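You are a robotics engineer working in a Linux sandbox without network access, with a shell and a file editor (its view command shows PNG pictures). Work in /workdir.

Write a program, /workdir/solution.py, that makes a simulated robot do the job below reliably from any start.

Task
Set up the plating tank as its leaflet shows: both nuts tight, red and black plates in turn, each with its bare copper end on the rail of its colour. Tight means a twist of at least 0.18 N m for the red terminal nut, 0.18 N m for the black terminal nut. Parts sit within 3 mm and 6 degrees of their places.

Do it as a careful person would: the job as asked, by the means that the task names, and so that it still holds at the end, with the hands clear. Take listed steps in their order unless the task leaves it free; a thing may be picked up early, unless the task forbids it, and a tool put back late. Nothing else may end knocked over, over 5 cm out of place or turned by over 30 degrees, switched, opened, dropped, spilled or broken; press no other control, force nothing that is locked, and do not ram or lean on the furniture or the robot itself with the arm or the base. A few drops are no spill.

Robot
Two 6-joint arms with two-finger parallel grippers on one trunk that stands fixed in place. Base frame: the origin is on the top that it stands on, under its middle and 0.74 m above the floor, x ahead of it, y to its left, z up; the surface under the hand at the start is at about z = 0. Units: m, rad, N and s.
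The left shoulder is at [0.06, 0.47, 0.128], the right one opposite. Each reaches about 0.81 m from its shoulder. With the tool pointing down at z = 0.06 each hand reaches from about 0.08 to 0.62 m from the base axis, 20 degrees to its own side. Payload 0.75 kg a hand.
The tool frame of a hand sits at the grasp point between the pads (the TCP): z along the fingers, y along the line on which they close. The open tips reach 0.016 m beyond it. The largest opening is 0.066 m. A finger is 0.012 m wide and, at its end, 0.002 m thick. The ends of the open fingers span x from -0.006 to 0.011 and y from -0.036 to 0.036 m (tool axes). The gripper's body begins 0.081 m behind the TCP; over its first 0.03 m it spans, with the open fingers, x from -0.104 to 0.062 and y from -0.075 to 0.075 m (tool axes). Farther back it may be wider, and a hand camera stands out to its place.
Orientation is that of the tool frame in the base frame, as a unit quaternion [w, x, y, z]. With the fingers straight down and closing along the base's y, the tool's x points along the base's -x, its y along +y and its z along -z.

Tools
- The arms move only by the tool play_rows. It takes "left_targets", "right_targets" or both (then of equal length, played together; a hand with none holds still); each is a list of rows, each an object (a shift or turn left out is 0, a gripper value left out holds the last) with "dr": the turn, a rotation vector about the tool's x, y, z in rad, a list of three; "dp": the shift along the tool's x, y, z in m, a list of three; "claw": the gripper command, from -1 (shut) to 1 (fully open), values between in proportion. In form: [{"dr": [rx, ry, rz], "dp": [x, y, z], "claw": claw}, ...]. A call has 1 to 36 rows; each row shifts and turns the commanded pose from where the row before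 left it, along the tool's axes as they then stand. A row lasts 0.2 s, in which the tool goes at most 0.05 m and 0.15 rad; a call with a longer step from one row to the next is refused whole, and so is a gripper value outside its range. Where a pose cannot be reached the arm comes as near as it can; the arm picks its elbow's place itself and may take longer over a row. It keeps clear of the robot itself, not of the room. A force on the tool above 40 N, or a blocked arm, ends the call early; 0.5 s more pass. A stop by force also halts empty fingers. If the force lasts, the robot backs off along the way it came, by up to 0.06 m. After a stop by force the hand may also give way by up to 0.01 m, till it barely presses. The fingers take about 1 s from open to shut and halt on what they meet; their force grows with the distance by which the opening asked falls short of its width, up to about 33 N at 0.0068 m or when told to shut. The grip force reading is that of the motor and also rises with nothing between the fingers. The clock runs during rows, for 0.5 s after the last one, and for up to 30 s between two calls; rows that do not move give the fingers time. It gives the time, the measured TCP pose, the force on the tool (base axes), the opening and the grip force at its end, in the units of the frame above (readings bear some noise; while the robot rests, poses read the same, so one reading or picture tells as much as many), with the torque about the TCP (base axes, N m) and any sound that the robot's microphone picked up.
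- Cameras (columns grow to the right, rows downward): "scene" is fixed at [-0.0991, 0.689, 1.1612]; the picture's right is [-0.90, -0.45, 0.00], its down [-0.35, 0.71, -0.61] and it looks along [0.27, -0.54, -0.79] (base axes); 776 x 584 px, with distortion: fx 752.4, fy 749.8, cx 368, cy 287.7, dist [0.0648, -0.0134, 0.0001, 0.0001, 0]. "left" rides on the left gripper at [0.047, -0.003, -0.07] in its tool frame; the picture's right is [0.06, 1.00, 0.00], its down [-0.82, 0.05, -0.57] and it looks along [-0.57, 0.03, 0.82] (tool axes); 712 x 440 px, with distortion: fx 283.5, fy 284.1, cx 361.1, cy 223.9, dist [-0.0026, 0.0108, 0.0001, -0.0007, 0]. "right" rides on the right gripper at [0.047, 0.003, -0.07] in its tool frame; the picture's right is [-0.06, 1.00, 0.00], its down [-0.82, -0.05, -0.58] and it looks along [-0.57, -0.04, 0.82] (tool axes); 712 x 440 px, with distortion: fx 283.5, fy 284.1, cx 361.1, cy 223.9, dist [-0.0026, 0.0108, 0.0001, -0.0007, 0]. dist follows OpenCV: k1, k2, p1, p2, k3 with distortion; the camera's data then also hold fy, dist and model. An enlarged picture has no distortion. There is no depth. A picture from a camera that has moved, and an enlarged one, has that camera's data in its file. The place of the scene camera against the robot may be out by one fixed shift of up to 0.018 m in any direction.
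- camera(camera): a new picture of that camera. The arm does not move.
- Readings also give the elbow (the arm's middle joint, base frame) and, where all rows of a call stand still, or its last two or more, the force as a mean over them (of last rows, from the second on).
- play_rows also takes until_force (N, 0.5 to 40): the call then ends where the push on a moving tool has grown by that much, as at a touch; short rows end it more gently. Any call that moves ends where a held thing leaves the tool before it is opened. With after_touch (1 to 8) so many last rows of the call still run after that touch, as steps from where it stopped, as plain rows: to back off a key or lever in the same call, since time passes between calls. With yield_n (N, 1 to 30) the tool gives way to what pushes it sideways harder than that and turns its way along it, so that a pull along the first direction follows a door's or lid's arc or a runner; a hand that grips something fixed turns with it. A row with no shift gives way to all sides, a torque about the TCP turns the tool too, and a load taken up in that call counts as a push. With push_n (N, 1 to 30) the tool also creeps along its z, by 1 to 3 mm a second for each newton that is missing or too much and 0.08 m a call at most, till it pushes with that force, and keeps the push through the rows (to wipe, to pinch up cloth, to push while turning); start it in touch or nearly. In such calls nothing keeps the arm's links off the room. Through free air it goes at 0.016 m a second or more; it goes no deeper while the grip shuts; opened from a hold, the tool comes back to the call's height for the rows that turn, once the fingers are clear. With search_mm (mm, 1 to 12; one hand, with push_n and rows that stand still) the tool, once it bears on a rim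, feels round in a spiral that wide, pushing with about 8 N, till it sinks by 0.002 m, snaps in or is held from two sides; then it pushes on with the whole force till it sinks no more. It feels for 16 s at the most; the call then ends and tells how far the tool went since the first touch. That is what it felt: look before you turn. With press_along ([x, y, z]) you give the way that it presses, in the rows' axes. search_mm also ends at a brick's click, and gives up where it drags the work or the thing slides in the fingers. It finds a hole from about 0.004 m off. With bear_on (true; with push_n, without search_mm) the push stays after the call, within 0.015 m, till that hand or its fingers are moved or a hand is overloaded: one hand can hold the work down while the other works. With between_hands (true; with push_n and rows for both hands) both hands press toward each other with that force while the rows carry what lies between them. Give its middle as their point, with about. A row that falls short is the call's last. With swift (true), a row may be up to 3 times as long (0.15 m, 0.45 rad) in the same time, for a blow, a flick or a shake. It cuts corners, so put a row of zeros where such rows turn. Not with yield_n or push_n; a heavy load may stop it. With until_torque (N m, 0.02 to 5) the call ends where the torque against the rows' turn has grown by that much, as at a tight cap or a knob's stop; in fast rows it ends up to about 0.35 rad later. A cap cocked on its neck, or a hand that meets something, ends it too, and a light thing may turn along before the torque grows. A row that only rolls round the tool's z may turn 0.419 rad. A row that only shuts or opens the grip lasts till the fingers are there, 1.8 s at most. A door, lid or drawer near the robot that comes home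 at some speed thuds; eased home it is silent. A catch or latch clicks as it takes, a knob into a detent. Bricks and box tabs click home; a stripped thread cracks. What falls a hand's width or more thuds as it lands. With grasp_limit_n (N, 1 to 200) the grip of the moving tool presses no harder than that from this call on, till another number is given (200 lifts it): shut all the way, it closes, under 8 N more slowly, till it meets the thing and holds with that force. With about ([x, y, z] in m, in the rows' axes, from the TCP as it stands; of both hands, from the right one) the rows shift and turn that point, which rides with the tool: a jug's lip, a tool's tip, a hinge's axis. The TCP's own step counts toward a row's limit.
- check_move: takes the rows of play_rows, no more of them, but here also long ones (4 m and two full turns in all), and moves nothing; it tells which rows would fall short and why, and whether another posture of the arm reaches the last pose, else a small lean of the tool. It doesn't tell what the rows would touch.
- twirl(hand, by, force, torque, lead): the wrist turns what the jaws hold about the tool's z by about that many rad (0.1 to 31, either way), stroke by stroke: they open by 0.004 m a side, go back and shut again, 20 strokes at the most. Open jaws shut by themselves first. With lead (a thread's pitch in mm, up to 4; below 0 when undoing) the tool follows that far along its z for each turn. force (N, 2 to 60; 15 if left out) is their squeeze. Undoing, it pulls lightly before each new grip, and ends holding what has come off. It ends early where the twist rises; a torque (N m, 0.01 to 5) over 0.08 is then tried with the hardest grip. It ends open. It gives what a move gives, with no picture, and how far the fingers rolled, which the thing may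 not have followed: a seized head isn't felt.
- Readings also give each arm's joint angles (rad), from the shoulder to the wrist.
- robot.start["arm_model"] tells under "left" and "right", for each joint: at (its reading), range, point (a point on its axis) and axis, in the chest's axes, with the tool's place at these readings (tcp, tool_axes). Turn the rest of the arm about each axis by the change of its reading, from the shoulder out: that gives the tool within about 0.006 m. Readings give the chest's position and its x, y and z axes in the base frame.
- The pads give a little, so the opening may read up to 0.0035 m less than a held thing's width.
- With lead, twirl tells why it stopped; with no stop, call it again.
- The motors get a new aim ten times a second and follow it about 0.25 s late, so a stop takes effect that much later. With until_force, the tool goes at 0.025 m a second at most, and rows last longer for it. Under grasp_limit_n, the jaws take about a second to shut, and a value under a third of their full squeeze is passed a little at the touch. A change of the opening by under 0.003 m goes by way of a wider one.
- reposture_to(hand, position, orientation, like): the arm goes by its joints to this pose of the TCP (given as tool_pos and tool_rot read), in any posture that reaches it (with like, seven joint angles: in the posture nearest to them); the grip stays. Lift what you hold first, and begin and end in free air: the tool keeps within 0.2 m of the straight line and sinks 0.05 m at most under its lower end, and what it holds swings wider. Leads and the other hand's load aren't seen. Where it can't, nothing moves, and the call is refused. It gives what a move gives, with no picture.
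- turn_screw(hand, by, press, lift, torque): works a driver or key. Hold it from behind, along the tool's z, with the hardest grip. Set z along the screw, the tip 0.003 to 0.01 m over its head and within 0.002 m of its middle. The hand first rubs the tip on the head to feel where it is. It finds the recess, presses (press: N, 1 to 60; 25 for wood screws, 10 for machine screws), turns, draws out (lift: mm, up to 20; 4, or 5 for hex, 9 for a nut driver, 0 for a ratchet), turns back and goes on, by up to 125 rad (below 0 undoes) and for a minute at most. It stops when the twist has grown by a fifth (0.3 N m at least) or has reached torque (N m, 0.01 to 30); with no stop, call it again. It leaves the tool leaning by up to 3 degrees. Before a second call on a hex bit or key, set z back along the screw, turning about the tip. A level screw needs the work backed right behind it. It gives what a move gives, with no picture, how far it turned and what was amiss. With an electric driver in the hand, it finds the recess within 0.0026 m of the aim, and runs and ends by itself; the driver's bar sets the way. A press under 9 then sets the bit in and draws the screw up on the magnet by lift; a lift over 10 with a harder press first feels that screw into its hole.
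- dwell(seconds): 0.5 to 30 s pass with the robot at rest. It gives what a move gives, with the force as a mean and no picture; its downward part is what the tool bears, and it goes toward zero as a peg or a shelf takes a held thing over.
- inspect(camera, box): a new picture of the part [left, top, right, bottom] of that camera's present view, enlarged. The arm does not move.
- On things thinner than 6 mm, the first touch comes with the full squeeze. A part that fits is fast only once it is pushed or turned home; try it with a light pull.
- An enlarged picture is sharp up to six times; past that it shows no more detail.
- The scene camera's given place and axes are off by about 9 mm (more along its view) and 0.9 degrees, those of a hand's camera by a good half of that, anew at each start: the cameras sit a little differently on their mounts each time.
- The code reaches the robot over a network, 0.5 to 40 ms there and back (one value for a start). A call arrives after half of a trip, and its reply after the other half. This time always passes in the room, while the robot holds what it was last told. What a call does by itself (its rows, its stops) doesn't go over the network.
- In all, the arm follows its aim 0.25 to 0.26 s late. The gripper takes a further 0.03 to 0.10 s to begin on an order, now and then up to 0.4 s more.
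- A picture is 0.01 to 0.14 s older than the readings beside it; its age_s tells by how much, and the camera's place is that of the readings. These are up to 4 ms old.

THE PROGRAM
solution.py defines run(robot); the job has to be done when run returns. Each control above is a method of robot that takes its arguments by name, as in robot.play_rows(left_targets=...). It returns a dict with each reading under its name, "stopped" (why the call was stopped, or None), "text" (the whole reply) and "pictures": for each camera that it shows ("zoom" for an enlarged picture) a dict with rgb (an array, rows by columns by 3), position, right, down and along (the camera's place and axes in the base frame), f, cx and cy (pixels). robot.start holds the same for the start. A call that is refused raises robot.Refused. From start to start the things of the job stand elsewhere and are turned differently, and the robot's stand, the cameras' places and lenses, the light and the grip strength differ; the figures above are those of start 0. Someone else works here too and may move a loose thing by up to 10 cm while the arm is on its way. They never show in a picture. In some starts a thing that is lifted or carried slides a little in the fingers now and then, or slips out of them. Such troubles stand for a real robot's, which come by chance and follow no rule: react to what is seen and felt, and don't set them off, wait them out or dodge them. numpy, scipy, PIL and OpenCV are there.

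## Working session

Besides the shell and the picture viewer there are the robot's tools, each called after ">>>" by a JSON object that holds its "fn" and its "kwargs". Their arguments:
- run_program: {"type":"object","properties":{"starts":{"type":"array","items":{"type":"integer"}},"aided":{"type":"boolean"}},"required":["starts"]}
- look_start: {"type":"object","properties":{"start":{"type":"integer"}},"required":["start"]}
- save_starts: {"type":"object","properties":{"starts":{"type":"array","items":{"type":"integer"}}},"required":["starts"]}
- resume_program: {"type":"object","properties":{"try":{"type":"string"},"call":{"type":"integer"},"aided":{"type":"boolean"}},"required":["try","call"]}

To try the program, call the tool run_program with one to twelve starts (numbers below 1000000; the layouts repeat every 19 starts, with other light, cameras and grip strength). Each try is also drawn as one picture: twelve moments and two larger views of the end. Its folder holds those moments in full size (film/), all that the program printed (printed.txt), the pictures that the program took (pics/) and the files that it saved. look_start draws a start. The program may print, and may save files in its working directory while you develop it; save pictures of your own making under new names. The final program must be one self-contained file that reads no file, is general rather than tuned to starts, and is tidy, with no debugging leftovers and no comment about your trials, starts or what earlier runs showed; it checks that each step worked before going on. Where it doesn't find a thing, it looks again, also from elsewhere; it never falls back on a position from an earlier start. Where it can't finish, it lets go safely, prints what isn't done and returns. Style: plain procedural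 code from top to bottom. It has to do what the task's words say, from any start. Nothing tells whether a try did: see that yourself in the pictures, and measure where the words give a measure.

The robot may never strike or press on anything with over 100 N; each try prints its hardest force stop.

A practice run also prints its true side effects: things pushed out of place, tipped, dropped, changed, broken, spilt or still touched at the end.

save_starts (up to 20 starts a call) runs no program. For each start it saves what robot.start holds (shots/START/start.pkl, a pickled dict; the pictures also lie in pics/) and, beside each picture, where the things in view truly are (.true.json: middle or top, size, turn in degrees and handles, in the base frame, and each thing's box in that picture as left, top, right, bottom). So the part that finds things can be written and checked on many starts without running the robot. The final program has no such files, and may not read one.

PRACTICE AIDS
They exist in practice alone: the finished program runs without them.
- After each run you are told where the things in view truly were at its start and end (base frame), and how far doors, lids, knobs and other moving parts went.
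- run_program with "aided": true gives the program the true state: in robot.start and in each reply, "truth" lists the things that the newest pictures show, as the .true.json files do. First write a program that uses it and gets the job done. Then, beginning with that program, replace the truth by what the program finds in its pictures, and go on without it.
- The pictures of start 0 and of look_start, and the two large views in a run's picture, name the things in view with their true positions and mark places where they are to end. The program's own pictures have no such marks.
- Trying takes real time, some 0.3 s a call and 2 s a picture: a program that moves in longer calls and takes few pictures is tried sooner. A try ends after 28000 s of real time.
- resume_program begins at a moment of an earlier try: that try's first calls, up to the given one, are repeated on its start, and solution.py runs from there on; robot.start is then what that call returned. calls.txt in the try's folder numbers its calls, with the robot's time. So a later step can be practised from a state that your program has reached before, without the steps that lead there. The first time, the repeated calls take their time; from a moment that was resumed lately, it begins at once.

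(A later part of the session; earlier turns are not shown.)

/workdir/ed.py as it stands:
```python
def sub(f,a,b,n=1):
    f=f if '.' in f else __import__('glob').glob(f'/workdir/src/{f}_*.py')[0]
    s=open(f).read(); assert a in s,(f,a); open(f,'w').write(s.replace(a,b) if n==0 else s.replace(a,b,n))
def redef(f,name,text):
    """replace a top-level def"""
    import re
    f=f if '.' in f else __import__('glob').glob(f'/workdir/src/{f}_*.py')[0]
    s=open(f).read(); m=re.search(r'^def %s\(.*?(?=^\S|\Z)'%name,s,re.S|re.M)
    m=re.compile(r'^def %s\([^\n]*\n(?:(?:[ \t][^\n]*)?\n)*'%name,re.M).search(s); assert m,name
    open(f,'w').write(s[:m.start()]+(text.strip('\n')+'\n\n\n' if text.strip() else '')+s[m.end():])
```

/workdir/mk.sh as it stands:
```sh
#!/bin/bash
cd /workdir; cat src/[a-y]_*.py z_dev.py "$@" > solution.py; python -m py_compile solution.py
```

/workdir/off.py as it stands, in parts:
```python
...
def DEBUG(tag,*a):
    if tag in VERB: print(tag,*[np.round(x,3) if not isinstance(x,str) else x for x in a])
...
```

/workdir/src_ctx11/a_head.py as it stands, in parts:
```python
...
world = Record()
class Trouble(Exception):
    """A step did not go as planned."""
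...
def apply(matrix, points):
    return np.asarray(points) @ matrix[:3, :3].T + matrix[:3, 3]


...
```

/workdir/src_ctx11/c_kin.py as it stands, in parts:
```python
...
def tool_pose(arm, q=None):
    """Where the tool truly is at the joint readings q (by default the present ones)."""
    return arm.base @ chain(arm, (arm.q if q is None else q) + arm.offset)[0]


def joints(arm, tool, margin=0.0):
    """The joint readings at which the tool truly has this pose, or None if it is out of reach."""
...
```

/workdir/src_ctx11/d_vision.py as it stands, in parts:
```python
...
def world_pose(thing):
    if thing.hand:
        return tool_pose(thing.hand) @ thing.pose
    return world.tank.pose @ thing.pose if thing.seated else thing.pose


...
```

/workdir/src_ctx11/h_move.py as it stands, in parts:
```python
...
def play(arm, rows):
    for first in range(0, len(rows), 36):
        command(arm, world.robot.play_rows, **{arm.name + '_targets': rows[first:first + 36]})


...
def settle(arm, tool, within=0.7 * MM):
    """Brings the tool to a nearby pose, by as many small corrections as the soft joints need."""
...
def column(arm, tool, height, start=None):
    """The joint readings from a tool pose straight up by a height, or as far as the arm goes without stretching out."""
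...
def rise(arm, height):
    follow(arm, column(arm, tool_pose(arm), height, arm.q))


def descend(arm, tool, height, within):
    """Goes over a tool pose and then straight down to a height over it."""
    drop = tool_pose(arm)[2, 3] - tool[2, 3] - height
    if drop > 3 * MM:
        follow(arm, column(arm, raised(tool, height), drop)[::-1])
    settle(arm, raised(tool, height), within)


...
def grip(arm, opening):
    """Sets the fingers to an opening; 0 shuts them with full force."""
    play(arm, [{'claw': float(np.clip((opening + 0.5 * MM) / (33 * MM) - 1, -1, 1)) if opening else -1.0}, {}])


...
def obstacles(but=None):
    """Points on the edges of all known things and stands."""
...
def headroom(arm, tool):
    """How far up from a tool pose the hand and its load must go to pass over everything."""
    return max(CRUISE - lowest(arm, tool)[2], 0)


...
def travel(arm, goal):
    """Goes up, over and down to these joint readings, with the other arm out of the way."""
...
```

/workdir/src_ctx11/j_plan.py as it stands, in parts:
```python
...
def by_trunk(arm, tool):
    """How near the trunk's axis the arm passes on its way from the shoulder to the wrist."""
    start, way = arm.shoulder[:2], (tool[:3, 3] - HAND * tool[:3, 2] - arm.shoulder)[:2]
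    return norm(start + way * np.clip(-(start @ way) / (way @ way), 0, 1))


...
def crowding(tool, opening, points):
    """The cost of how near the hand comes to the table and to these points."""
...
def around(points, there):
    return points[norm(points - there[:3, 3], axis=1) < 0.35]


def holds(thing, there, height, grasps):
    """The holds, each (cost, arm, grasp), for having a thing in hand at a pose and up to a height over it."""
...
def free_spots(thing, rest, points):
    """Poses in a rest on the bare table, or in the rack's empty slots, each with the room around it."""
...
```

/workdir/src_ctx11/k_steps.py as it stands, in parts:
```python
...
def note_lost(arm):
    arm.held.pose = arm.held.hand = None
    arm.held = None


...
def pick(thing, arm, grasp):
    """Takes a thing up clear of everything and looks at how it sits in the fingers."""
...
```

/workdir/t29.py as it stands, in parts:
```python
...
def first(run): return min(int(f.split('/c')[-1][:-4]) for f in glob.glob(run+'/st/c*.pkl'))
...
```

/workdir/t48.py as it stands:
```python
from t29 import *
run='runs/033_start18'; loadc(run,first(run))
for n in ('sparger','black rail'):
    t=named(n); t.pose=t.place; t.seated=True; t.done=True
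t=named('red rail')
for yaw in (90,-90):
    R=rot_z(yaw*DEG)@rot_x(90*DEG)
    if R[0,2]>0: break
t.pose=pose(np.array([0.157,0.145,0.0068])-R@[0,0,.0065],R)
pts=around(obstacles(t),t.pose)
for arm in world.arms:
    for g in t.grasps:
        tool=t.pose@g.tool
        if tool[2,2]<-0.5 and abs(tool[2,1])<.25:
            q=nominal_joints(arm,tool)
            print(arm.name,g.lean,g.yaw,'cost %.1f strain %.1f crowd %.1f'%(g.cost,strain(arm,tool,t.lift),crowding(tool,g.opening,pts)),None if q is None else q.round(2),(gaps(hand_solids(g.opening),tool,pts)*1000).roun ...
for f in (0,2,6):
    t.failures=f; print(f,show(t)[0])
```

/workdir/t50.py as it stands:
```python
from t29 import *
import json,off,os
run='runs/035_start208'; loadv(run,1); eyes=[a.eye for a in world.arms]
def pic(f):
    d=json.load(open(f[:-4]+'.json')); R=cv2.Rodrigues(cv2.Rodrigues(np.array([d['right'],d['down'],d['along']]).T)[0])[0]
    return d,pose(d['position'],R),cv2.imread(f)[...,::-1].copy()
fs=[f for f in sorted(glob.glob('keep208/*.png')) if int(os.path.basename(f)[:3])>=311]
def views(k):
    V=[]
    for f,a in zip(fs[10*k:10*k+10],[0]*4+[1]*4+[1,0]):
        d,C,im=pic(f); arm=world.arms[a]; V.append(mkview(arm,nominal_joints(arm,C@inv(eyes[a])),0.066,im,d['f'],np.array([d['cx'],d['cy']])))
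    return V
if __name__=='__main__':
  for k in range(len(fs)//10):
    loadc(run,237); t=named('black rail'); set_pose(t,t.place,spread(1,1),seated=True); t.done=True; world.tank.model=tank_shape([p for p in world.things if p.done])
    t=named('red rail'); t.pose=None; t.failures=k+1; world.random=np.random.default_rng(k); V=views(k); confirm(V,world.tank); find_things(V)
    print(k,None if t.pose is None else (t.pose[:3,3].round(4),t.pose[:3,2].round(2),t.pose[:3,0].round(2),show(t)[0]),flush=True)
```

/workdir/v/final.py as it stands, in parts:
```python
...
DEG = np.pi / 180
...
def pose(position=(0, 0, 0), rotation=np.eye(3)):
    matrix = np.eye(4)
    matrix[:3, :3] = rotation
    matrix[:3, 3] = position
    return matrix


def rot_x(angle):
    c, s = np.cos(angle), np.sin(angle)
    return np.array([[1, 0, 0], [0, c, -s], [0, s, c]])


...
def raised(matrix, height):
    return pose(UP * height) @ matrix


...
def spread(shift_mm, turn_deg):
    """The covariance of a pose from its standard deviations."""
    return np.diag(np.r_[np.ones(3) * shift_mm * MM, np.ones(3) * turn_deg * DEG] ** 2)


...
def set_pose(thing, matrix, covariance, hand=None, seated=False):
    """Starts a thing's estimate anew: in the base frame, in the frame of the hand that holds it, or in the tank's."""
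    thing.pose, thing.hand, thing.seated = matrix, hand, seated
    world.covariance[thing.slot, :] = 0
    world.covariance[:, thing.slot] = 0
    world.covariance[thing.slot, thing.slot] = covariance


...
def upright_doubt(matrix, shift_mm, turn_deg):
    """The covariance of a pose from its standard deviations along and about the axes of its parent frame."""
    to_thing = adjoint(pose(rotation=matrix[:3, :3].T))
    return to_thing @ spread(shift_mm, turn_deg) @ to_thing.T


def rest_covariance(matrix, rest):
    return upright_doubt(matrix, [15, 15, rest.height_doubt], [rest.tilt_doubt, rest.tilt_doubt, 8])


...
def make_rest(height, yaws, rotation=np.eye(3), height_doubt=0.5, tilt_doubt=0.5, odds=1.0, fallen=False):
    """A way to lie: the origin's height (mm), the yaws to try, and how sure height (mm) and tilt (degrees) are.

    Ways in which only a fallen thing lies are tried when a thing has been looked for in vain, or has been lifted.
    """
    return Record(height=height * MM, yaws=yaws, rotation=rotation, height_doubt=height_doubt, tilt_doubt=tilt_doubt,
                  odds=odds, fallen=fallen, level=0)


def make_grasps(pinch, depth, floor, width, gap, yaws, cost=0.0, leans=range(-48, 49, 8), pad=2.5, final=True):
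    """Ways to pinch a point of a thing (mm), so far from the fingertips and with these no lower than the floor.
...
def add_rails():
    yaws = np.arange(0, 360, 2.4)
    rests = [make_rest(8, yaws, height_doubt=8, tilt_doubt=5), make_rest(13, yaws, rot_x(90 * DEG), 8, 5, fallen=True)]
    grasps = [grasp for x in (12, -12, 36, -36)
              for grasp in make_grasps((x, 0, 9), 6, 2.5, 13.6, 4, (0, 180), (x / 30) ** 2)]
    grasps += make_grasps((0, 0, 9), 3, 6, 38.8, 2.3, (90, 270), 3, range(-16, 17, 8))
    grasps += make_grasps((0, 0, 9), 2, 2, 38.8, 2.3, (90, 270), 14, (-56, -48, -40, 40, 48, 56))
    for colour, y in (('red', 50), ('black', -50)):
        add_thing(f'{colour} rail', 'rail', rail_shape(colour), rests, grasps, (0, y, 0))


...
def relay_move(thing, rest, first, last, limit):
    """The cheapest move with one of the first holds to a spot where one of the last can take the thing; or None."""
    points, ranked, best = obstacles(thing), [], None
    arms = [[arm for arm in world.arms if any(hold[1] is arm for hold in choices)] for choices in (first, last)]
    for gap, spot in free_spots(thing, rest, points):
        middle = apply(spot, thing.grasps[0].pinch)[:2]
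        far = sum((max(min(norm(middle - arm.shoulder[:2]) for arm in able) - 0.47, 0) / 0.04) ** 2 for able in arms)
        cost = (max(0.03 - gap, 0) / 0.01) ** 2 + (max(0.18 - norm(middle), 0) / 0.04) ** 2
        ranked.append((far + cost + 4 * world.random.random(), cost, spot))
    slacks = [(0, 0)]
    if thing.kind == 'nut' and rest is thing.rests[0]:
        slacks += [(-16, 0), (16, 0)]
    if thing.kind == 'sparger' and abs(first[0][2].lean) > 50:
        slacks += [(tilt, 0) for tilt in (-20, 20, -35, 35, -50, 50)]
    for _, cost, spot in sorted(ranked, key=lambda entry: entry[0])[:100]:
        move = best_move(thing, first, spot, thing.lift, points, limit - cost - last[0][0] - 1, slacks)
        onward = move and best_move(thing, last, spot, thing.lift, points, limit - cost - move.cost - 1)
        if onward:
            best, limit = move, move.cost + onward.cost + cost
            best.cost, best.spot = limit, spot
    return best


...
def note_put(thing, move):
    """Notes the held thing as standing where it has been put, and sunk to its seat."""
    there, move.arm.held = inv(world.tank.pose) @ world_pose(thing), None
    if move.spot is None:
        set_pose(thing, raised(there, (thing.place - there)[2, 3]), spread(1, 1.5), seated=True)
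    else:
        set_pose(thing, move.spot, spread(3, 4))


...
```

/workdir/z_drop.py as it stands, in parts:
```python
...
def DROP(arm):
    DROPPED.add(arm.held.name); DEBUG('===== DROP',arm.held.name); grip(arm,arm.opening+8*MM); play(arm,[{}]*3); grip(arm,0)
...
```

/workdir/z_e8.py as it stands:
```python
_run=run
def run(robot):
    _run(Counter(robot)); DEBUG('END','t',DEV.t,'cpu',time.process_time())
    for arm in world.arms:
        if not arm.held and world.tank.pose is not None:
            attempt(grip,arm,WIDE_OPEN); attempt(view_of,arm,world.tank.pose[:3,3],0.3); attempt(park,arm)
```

View /workdir/v/a.png

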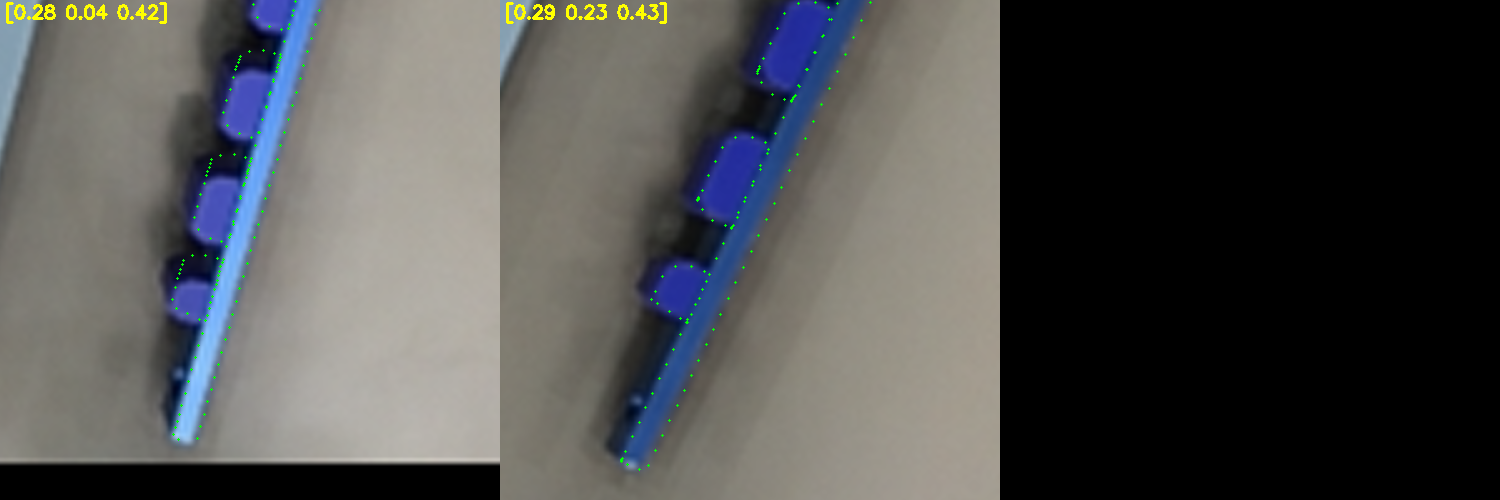

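```bash
cd /workdir && export OMP_NUM_THREADS=1 OPENBLAS_NUM_THREADS=1; python - <<'E'
from ed import *
redef('e','rest_covariance','''
def rest_covariance(rest):
    turns = np.r_[np.ones(2) * rest.tilt_doubt, 8]
    return upright_doubt(pose(rotation=rest.rotation), [15, 15, rest.height_doubt], turns)
''')
sub('e','rest_covariance(matrix, rest)','rest_covariance(rest)',0)
sub('g',"""    rests = [make_rest(8, yaws, height_doubt=8, tilt_doubt=5), make_rest(13, yaws, rot_x(90 * DEG), 8, 5, fallen=True)]
""","""    rests = [make_rest(8, yaws, height_doubt=8, tilt_doubt=5),
             make_rest(13, yaws, rot_x(90 * DEG), 8, (0.3, 5), fallen=True)]
""")
sub('g',"""(-56, -48, -40, 40, 48, 56))
""","""(-56, -48, -40, 40, 48, 56))
    grasps += make_grasps((0, 0, 9), 2, 3, 38.8, 2.3, (90, 270), 18, (-80, -72, -64, 64, 72, 80), final=False)
""")
sub('g','''    """A way to lie: the origin's height (mm), the yaws to try, and how sure height (mm) and tilt (degrees) are.
''','''    """A way to lie: the origin's height (mm), the yaws to try, and how sure height (mm), roll and pitch (degrees) are.
''')
sub('j',"if thing.kind == 'sparger' and abs(first[0][2].lean) > 50:","if thing.kind in ('sparger', 'rail') and abs(first[0][2].lean) > 50:")
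sub('k',"""        set_pose(thing, raised(there, (thing.place - there)[2, 3]), spread(1, 1.5), seated=True)""",
"""        aside = 3 if thing.kind == 'sparger' else 1
        set_pose(thing, raised(there, (thing.place - there)[2, 3]), spread([aside, aside, 1], 1.5), seated=True)""")
E
python final.py v/final.py; python t50.py; python t48.py | tail -22
```

```text
unused top ['run']
twice set()
1891 lines
0 (array([0.1566, 0.1435, 0.007 ]), array([ 1.  , -0.01, -0.  ]), array([ 0.01,  1.  , -0.  ]), 'red rail:L72w>(0.14,0.20,0)>R-24/31')
1 (array([0.1568, 0.1431, 0.0074]), array([ 1.  , -0.01,  0.  ]), array([ 0.01,  1.  , -0.01]), 'red rail:L64w>(0.12,0.15,0)>R16/31')
2 (array([0.1567, 0.1434, 0.0073]), array([ 1.  , -0.01, -0.  ]), array([ 0.01,  1.  , -0.  ]), 'red rail:L72w>(0.12,0.18,0)>R24/33')
3 (array([0.1567, 0.1439, 0.0076]), array([ 1., -0., -0.]), array([ 0.  ,  1.  , -0.01]), 'red rail:L-72w>(0.15,0.14,0)>R-8/32')
4 (array([0.1569, 0.1432, 0.0076]), array([ 1.  , -0.01, -0.  ]), array([ 0.01,  1.  , -0.01]), 'red rail:L72w>(0.17,0.12,0)>R-8/29')
5 (array([0.1563, 0.1439, 0.0069]), array([ 1., -0., -0.]), array([ 0.,  1., -0.]), 'red rail:L-72w>(0.12,0.12,0)>R0/34')
6 (array([0.1567, 0.1432, 0.0071]), array([ 1.  , -0.01, -0.  ]), array([0.01, 1.  , 0.  ]), 'red rail:L72w>(0.15,0.15,0)>R-16/32')
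7 (array([0.1565, 0.1432, 0.0074]), array([ 1.  , -0.01, -0.  ]), array([ 0.01,  1.  , -0.  ]), 'red rail:L72w>(0.15,0.14,0)>R-16/30')
8 (array([0.156 , 0.143 , 0.0076]), array([ 1., -0., -0.]), array([ 0.  ,  1.  , -0.01]), 'red rail:L72w>(0.17,0.18,0)>R-24/32')
left 56 270 cost 18.0 strain 1.0 crowd 8.3 [ 0.98  0.38  1.91  0.51  1.25 -2.43] [30. 30. 30. 30. 25. 11. 30.  4.]
left -80 90 cost 22.0 strain 0.0 crowd 0.4 [1.16 0.22 2.04 0.2  0.96 1.04] [30. 30. 30. 30. 30. 30. 11. 30.]
left -72 90 cost 22.0 strain 0.0 crowd 0.4 [1.09 0.27 2.   0.32 1.05 0.9 ] [30. 30. 30. 30. 30. 30. 11. 30.]
left -64 90 cost 22.0 strain 0.0 crowd 16.3 [1.02 0.33 1.95 0.42 1.15 0.79] [30. 30. 30. 30. 30. 30.  3. 17.]
left 64 270 cost 22.0 strain 0.1 crowd 0.0 [ 1.03  0.32  1.96  0.43  1.15 -2.34] [30. 30. 30. 30. 30. 17. 30. 22.]
left 72 270 cost 22.0 strain 0.0 crowd 0.0 [ 1.1   0.26  2.01  0.32  1.05 -2.23] [30. 30. 30. 30. 30. 27. 30. 30.]
left 80 270 cost 22.0 strain 0.0 crowd 0.0 [ 1.17  0.21  2.05  0.2   0.96 -2.09] [30. 30. 30. 30. 30. 30. 30. 30.]
right -56 90 cost 18.0 strain inf crowd 52.1 None [30. 30. 30. 30. 19. 30.  1. -1.]
right -48 90 cost 17.7 strain inf crowd 146.9 None [ 30.  30.  30.  27.  12.  30.   0. -11.]
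right -40 90 cost 16.6 strain inf crowd 244.1 None [ 30.  30.  30.  15.   6.  30.   0. -12.]
right 40 270 cost 16.6 strain inf crowd 148.8 None [ 30.  30.  30.  30.  12.  11.  30. -12.]
right 48 270 cost 17.7 strain inf crowd 141.7 None [ 30.  30.  30.  30.  16.  11.  30. -11.]
right 56 270 cost 18.0 strain inf crowd 8.3 None [30. 30. 30. 30. 25. 11. 30.  4.]
right -80 90 cost 22.0 strain inf crowd 0.4 None [30. 30. 30. 30. 30. 30. 11. 30.]
right -72 90 cost 22.0 strain inf crowd 0.4 None [30. 30. 30. 30. 30. 30. 11. 30.]
right -64 90 cost 22.0 strain inf crowd 16.3 None [30. 30. 30. 30. 30. 30.  3. 17.]
right 64 270 cost 22.0 strain inf crowd 0.0 None [30. 30. 30. 30. 30. 17. 30. 22.]
right 72 270 cost 22.0 strain inf crowd 0.0 None [30. 30. 30. 30. 30. 27. 30. 30.]
right 80 270 cost 22.0 strain inf crowd 0.0 None [30. 30. 30. 30. 30. 30. 30. 30.]
0 red rail:L56w/30
2 red rail:L56w/32
6 red rail:L56w/33
```

```bash
cd /workdir && cat > z_e18.py <<'E'
# practice only: lay each rail on its side once, to try the recovery
STEPS = ['rail']
DROPPED=set(); _advance=advance
def advance(thing):
    if thing.name in DROPPED: return _advance(thing)
    DROPPED.add(thing.name)
    H=holds(thing,world_pose(thing),thing.lift,[g for g in thing.grasps if g.width>.03 and abs(g.lean)==16])
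    if not H: return _advance(thing)
    c,arm,grasp=H[0]; pick(thing,arm,grasp); best=None; pts=obstacles(thing); sp=free_spots(thing,thing.rests[1],pts)
    for k in world.random.permutation(len(sp))[:1500]:
        gap,spot=sp[k]
        for turn in thing.turns:
            T=spot@pose(rotation=rot_x(-12*DEG))@turn; T=raised(T,0.008-apply(T,thing.shape.corners)[:,2].min())
            tool=T@inv(thing.pose); q=joints(arm,tool,0.1)
            if q is None or joints(arm,raised(tool,0.1),0.1) is None or q[2]<0.6: continue
            c=crowding(tool,0.05,around(pts,tool))+(by_trunk(arm,tool)<0.13)*100+3*world.random.random()
            if best is None or c<best[0]: best=c,tool,gap
    if best is None or best[0]>20: DEBUG('===== no drop'); return _advance(thing)
    c,tool,gap=best; DEBUG('===== DROP',c,gap*1000,tool[:3,3]*1000)
    travel(arm,column(arm,tool,0.15)[-1]); descend(arm,tool,0.0,0.003)
    grip(arm,grasp.opening); play(arm,[{}]*3); note_lost(arm); settle(arm,tool@pose([0,0,-0.02]),0.003); rise(arm,headroom(arm,tool_pose(arm)))
    raise Trouble('practice drop')
E
./mk.sh z_e18.py z_e8.py
```

```text
(no output)
```

>>> {"fn": "run_program", "kwargs": {"starts": [0,3,7,18]}}

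```text
start 0: the program ran to its end; ended at 279 s after 135 calls; force stops 0; side effects: none; picture: runs/036_start0/film.png
truly, at the start (base frame, m): plating tank middle [0.268, -0.053, 0.054], turned -153.0 degrees; air sparger middle [0.319, 0.217, 0.069], turned 0.0 degrees; red bus rail middle [0.369, 0.367, 0.016], turned -159.0 degrees; black bus rail middle [0.355, 0.287, 0.023], turned 0.0 degrees; anode plate middle [0.365, -0.237, 0.062], turned -114.0 degrees; cathode plate middle [0.312, -0.354, 0.062], turned -114.0 degrees; anode plate middle [0.351, -0.266, 0.062], turned -114.0 degrees; cathode plate middle [0.299, -0.383, 0.062], turned -114.0 degrees; anode plate middle [0.338, -0.295, 0.062], turned -114.0 degrees; cathode plate middle [0.286, -0.412, 0.062], turned -114.0 degrees; anode plate middle [0.325, -0.325, 0.062], turned -114.0 degrees; immersion heater middle [0.395, 0.145, 0.053], turned -90.0 degrees; stem thermometer middle [0.34, 0.145, 0.053], turned -90.0 degrees; reference probe middle [0.29, 0.145, 0.053], turned -90.0 degrees; red terminal nut middle [0.468, 0.112, 0.009], turned 66.0 degrees; black terminal nut middle [0.53, 0.209, 0.009], turned -104.0 degrees
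truly, at the end (base frame, m): plating tank middle [0.268, -0.053, 0.054], turned -153.0 degrees; air sparger middle [0.319, 0.217, 0.069], turned 0.0 degrees; red bus rail middle [0.291, -0.099, 0.103], turned 27.0 degrees; black bus rail middle [0.245, -0.009, 0.103], turned -153.0 degrees; anode plate middle [0.365, -0.237, 0.062], turned -114.0 degrees; cathode plate middle [0.312, -0.354, 0.062], turned -114.0 degrees; anode plate middle [0.351, -0.266, 0.062], turned -114.0 degrees; cathode plate middle [0.299, -0.383, 0.062], turned -114.0 degrees; anode plate middle [0.338, -0.295, 0.062], turned -114.0 degrees; cathode plate middle [0.286, -0.412, 0.062], turned -114.0 degrees; anode plate middle [0.325, -0.325, 0.062], turned -114.0 degrees; immersion heater middle [0.395, 0.145, 0.053], turned -90.0 degrees; stem thermometer middle [0.34, 0.145, 0.053], turned -90.0 degrees; reference probe middle [0.29, 0.145, 0.053], turned -90.0 degrees; red terminal nut middle [0.468, 0.112, 0.009], turned 66.0 degrees; black terminal nut middle [0.53, 0.209, 0.009], turned -104.0 degrees
Not done: red plate 1, red plate 2, red plate 3, red plate 4, black plate 1, black plate 2, black plate 3, sparger, heater, probe, thermometer, red nut, black nut.

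start 3: the program ran to its end; ended at 289 s after 125 calls; force stops 0; side effects: none; picture: runs/036_start3/film.png
truly, at the start (base frame, m): plating tank middle [0.238, -0.023, 0.054], turned -16.0 degrees; air sparger middle [0.219, 0.267, 0.069], turned 0.0 degrees; red bus rail middle [0.255, 0.383, 0.023], turned 0.0 degrees; black bus rail middle [0.304, 0.416, 0.007], turned -3.0 degrees; anode plate middle [0.208, -0.188, 0.062], turned -107.0 degrees; cathode plate middle [0.172, -0.311, 0.062], turned -107.0 degrees; anode plate middle [0.199, -0.219, 0.062], turned -107.0 degrees; cathode plate middle [0.162, -0.342, 0.062], turned -107.0 degrees; anode plate middle [0.19, -0.25, 0.062], turned -107.0 degrees; cathode plate middle [0.153, -0.372, 0.062], turned -107.0 degrees; anode plate middle [0.181, -0.28, 0.062], turned -107.0 degrees; immersion heater middle [0.295, 0.195, 0.053], turned -90.0 degrees; stem thermometer middle [0.24, 0.195, 0.053], turned -90.0 degrees; reference probe middle [0.19, 0.195, 0.053], turned -90.0 degrees; red terminal nut middle [0.339, 0.109, 0.009], turned -162.0 degrees; black terminal nut middle [0.127, 0.109, 0.009], turned -74.0 degrees
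truly, at the end (base frame, m): plating tank middle [0.238, -0.023, 0.054], turned -16.0 degrees; air sparger middle [0.219, 0.267, 0.069], turned 0.0 degrees; red bus rail middle [0.251, 0.024, 0.103], turned 164.0 degrees; black bus rail middle [0.225, -0.071, 0.103], turned 164.0 degrees; anode plate middle [0.208, -0.188, 0.062], turned -107.0 degrees; cathode plate middle [0.172, -0.311, 0.062], turned -107.0 degrees; anode plate middle [0.199, -0.219, 0.062], turned -107.0 degrees; cathode plate middle [0.162, -0.342, 0.062], turned -107.0 degrees; anode plate middle [0.19, -0.25, 0.062], turned -107.0 degrees; cathode plate middle [0.153, -0.372, 0.062], turned -107.0 degrees; anode plate middle [0.181, -0.28, 0.062], turned -107.0 degrees; immersion heater middle [0.295, 0.195, 0.053], turned -90.0 degrees; stem thermometer middle [0.24, 0.195, 0.053], turned -90.0 degrees; reference probe middle [0.19, 0.195, 0.053], turned -90.0 degrees; red terminal nut middle [0.339, 0.109, 0.009], turned -162.0 degrees; black terminal nut middle [0.127, 0.109, 0.009], turned -74.0 degrees
Not done: red plate 1, red plate 2, red plate 3, red plate 4, black plate 1, black plate 2, black plate 3, sparger, heater, probe, thermometer, red nut, black nut.

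start 7: the program ran to its end; ended at 387 s after 211 calls; force stops 0; side effects: none; picture: runs/036_start7/film.png
truly, at the start (base frame, m): plating tank middle [0.3, -0.104, 0.054], turned -88.0 degrees; air sparger middle [0.319, 0.167, 0.069], turned 0.0 degrees; red bus rail middle [0.44, 0.316, 0.012], turned 10.0 degrees; black bus rail middle [0.447, 0.108, 0.015], turned 97.0 degrees; anode plate middle [0.326, -0.283, 0.062], turned -89.0 degrees; cathode plate middle [0.328, -0.411, 0.062], turned -89.0 degrees; anode plate middle [0.327, -0.315, 0.062], turned -89.0 degrees; cathode plate middle [0.329, -0.443, 0.062], turned -89.0 degrees; anode plate middle [0.327, -0.347, 0.062], turned -89.0 degrees; cathode plate middle [0.329, -0.475, 0.062], turned -89.0 degrees; anode plate middle [0.328, -0.379, 0.062], turned -89.0 degrees; immersion heater middle [0.395, 0.095, 0.053], turned -90.0 degrees; stem thermometer middle [0.34, 0.095, 0.053], turned -90.0 degrees; reference probe middle [0.29, 0.095, 0.053], turned -90.0 degrees; red terminal nut middle [0.514, 0.254, 0.009], turned -169.0 degrees; black terminal nut middle [0.446, -0.117, 0.009], turned 48.0 degrees
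truly, at the end (base frame, m): plating tank middle [0.3, -0.104, 0.054], turned -88.0 degrees; air sparger middle [0.319, 0.167, 0.069], turned 0.0 degrees; red bus rail middle [0.35, -0.103, 0.103], turned -88.0 degrees; black bus rail middle [0.25, -0.106, 0.104], turned -88.0 degrees; anode plate middle [0.326, -0.283, 0.062], turned -89.0 degrees; cathode plate middle [0.328, -0.411, 0.062], turned -89.0 degrees; anode plate middle [0.327, -0.315, 0.062], turned -89.0 degrees; cathode plate middle [0.329, -0.443, 0.062], turned -89.0 degrees; anode plate middle [0.327, -0.347, 0.062], turned -89.0 degrees; cathode plate middle [0.329, -0.475, 0.062], turned -89.0 degrees; anode plate middle [0.328, -0.379, 0.062], turned -89.0 degrees; immersion heater middle [0.395, 0.095, 0.053], turned -90.0 degrees; stem thermometer middle [0.34, 0.095, 0.053], turned -90.0 degrees; reference probe middle [0.29, 0.095, 0.053], turned -90.0 degrees; red terminal nut middle [0.514, 0.254, 0.009], turned -169.0 degrees; black terminal nut middle [0.446, -0.117, 0.009], turned 48.0 degrees
Not done: red plate 1, red plate 2, red plate 3, red plate 4, black plate 1, black plate 2, black plate 3, sparger, heater, probe, thermometer, red nut, black nut.

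start 18: the program ran to its end; ended at 326 s after 192 calls; force stops 0; side effects: none; picture: runs/036_start18/film.png
truly, at the start (base frame, m): plating tank middle [0.294, -0.12, 0.054], turned 178.0 degrees; air sparger middle [0.314, 0.173, 0.069], turned -1.0 degrees; red bus rail middle [0.351, 0.289, 0.023], turned -1.0 degrees; black bus rail middle [0.284, -0.021, 0.007], turned 2.0 degrees; anode plate middle [0.259, -0.313, 0.062], turned -55.0 degrees; cathode plate middle [0.332, -0.418, 0.062], turned -55.0 degrees; anode plate middle [0.277, -0.339, 0.062], turned -55.0 degrees; cathode plate middle [0.35, -0.444, 0.062], turned -55.0 degrees; anode plate middle [0.295, -0.365, 0.062], turned -55.0 degrees; cathode plate middle [0.369, -0.47, 0.062], turned -55.0 degrees; anode plate middle [0.314, -0.391, 0.062], turned -55.0 degrees; immersion heater middle [0.389, 0.1, 0.053], turned -91.0 degrees; stem thermometer middle [0.334, 0.101, 0.053], turned -91.0 degrees; reference probe middle [0.284, 0.102, 0.053], turned -91.0 degrees; red terminal nut middle [0.514, 0.158, 0.009], turned -173.0 degrees; black terminal nut middle [0.453, 0.145, 0.017], turned -167.0 degrees
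truly, at the end (base frame, m): plating tank middle [0.294, -0.12, 0.054], turned 178.0 degrees; air sparger middle [0.314, 0.173, 0.069], turned -1.0 degrees; red bus rail middle [0.293, -0.169, 0.103], turned 178.0 degrees; black bus rail middle [0.296, -0.07, 0.103], turned -2.0 degrees; anode plate middle [0.259, -0.313, 0.062], turned -55.0 degrees; cathode plate middle [0.332, -0.418, 0.062], turned -55.0 degrees; anode plate middle [0.277, -0.339, 0.062], turned -55.0 degrees; cathode plate middle [0.35, -0.444, 0.062], turned -55.0 degrees; anode plate middle [0.295, -0.365, 0.062], turned -55.0 degrees; cathode plate middle [0.369, -0.47, 0.062], turned -55.0 degrees; anode plate middle [0.314, -0.391, 0.062], turned -55.0 degrees; immersion heater middle [0.389, 0.1, 0.053], turned -91.0 degrees; stem thermometer middle [0.334, 0.101, 0.053], turned -91.0 degrees; reference probe middle [0.284, 0.102, 0.053], turned -91.0 degrees; red terminal nut middle [0.514, 0.158, 0.009], turned -173.0 degrees; black terminal nut middle [0.453, 0.145, 0.017], turned -167.0 degrees
Not done: red plate 1, red plate 2, red plate 3, red plate 4, black plate 1, black plate 2, black plate 3, sparger, heater, probe, thermometer, red nut, black nut.
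```

```bash
cd /workdir && ls && ls src && wc -l src/* && cat mk.sh && cat z_e18.py 2>/dev/null || cat src/z_e18.py; ls runs | tail -30
```

```text
__pycache__
ba.py
dev.py
e1.py
e2.py
e3.py
e4.py
e5.py
e6.py
ed.py
exp_base.py
exp_kin.py
fin.py
final.py
final_v1.py
keep208
kin0.py
kin_test.py
lg.sh
mk.sh
mod0.py
mont.py
off.py
pics
plot.py
pm.py
runs
shots
solution.py
src
src_ctx10
src_ctx11
src_ctx3
src_ctx5
src_ctx6
src_ctx7
src_ctx8
src_ctx9
start0
survey
sv.py
t1.py
t10.py
t11.py
t12.py
t13.py
t14.py
t15.py
t16.py
t17.py
t18.py
t19.py
t2.py
t20.py
t21.py
t22.py
t23.py
t24.py
t25.py
t26.py
t27.py
t28.py
t29.py
t3.py
t30.py
t31.py
t32.py
t33.py
t34.py
t35.py
t36.py
t37.py
t38.py
t39.py
t4.py
t40.py
t41.py
t42.py
t43.py
t44.py
t45.py
t46.py
t47.py
t48.py
t49.py
t5.py
t50.py
t51.py
t6.py
t7.py
t8.py
t9.py
v
vis0.py
z_dev.py
z_drop.py
z_e10.py
z_e11.py
z_e12.py
z_e13.py
z_e14.py
z_e15.py
z_e16.py
z_e17.py
z_e18.py
z_e7.py
z_e8.py
z_e9.py
z_res.py
a_head.py
b_shapes.py
c_kin.py
d_vision.py
e_find.py
g_setup.py
h_move.py
i_look.py
j_plan.py
k_steps.py
l_nuts.py
m_job.py
   95 src/a_head.py
  167 src/b_shapes.py
   57 src/c_kin.py
  268 src/d_vision.py
  207 src/e_find.py
  165 src/g_setup.py
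  243 src/h_move.py
   73 src/i_look.py
  172 src/j_plan.py
  213 src/k_steps.py
  100 src/l_nuts.py
  149 src/m_job.py
 1909 total
#!/bin/bash
cd /workdir; cat src/[a-y]_*.py z_dev.py "$@" > solution.py; python -m py_compile solution.py
# practice only: lay each rail on its side once, to try the recovery
STEPS = ['rail']
DROPPED=set(); _advance=advance
def advance(thing):
    if thing.name in DROPPED: return _advance(thing)
    DROPPED.add(thing.name)
    H=holds(thing,world_pose(thing),thing.lift,[g for g in thing.grasps if g.width>.03 and abs(g.lean)==16])
    if not H: return _advance(thing)
    c,arm,grasp=H[0]; pick(thing,arm,grasp); best=None; pts=obstacles(thing); sp=free_spots(thing,thing.rests[1],pts)
    for k in world.random.permutation(len(sp))[:1500]:
        gap,spot=sp[k]
        for turn in thing.turns:
            T=spot@pose(rotation=rot_x(-12*DEG))@turn; T=raised(T,0.008-apply(T,thing.shape.corners)[:,2].min())
            tool=T@inv(thing.pose); q=joints(arm,tool,0.1)
            if q is None or joints(arm,raised(tool,0.1),0.1) is None or q[2]<0.6: continue
            c=crowding(tool,0.05,around(pts,tool))+(by_trunk(arm,tool)<0.13)*100+3*world.random.random()
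            if best is None or c<best[0]: best=c,tool,gap
    if best is None or best[0]>20: DEBUG('===== no drop'); return _advance(thing)
    c,tool,gap=best; DEBUG('===== DROP',c,gap*1000,tool[:3,3]*1000)
    travel(arm,column(arm,tool,0.15)[-1]); descend(arm,tool,0.0,0.003)
    grip(arm,grasp.opening); play(arm,[{}]*3); note_lost(arm); settle(arm,tool@pose([0,0,-0.02]),0.003); rise(arm,headroom(arm,tool_pose(arm)))
    raise Trouble('practice drop')
032_start194
032_start195
032_start196
032_start197
032_start198
032_start199
032_start200
032_start201
033_start0
033_start15
033_start18
033_start3
033_start9
034_start202
034_start203
034_start204
034_start205
034_start206
034_start207
034_start208
034_start209
034_start210
034_start211
034_start212
034_start213
035_start208
036_start0
036_start18
036_start3
036_start7
```

```bash
cd /workdir && for d in runs/036_*; do echo == $d; grep -n "=====" $d/debug.txt | head; tail -5 $d/printed.txt; done
```

```text
== runs/036_start0
321:===== no drop
322:===== black rail call 54 t 152.7 cpu 18.48
395:===== no drop
396:===== red rail call 96 t 206.4 cpu 21.69
Not done: red plate 1, red plate 2, red plate 3, red plate 4, black plate 1, black plate 2, black plate 3, sparger, heater, probe, thermometer, red nut, black nut.
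== runs/036_start18
328:===== no drop
329:===== red rail call 54 t 144.3 cpu 24.63
395:===== no drop
396:===== black rail call 92 t 195.8 cpu 29.54
481:===== red rail call 138 t 233.2 cpu 30.65
Not done: red plate 1, red plate 2, red plate 3, red plate 4, black plate 1, black plate 2, black plate 3, sparger, heater, probe, thermometer, red nut, black nut.
== runs/036_start3
362:===== no drop
363:===== red rail call 54 t 152.5 cpu 23.05
440:===== no drop
441:===== black rail call 92 t 211.6 cpu 26.35
Not done: red plate 1, red plate 2, red plate 3, red plate 4, black plate 1, black plate 2, black plate 3, sparger, heater, probe, thermometer, red nut, black nut.
== runs/036_start7
261:===== no drop
262:===== black rail call 54 t 153.4 cpu 18.4
322:===== no drop
323:===== red rail call 89 t 208.5 cpu 22.07
362:===== black rail call 112 t 236.3 cpu 23.52
447:===== red rail call 161 t 293.2 cpu 25.11
Not done: red plate 1, red plate 2, red plate 3, red plate 4, black plate 1, black plate 2, black plate 3, sparger, heater, probe, thermometer, red nut, black nut.
```

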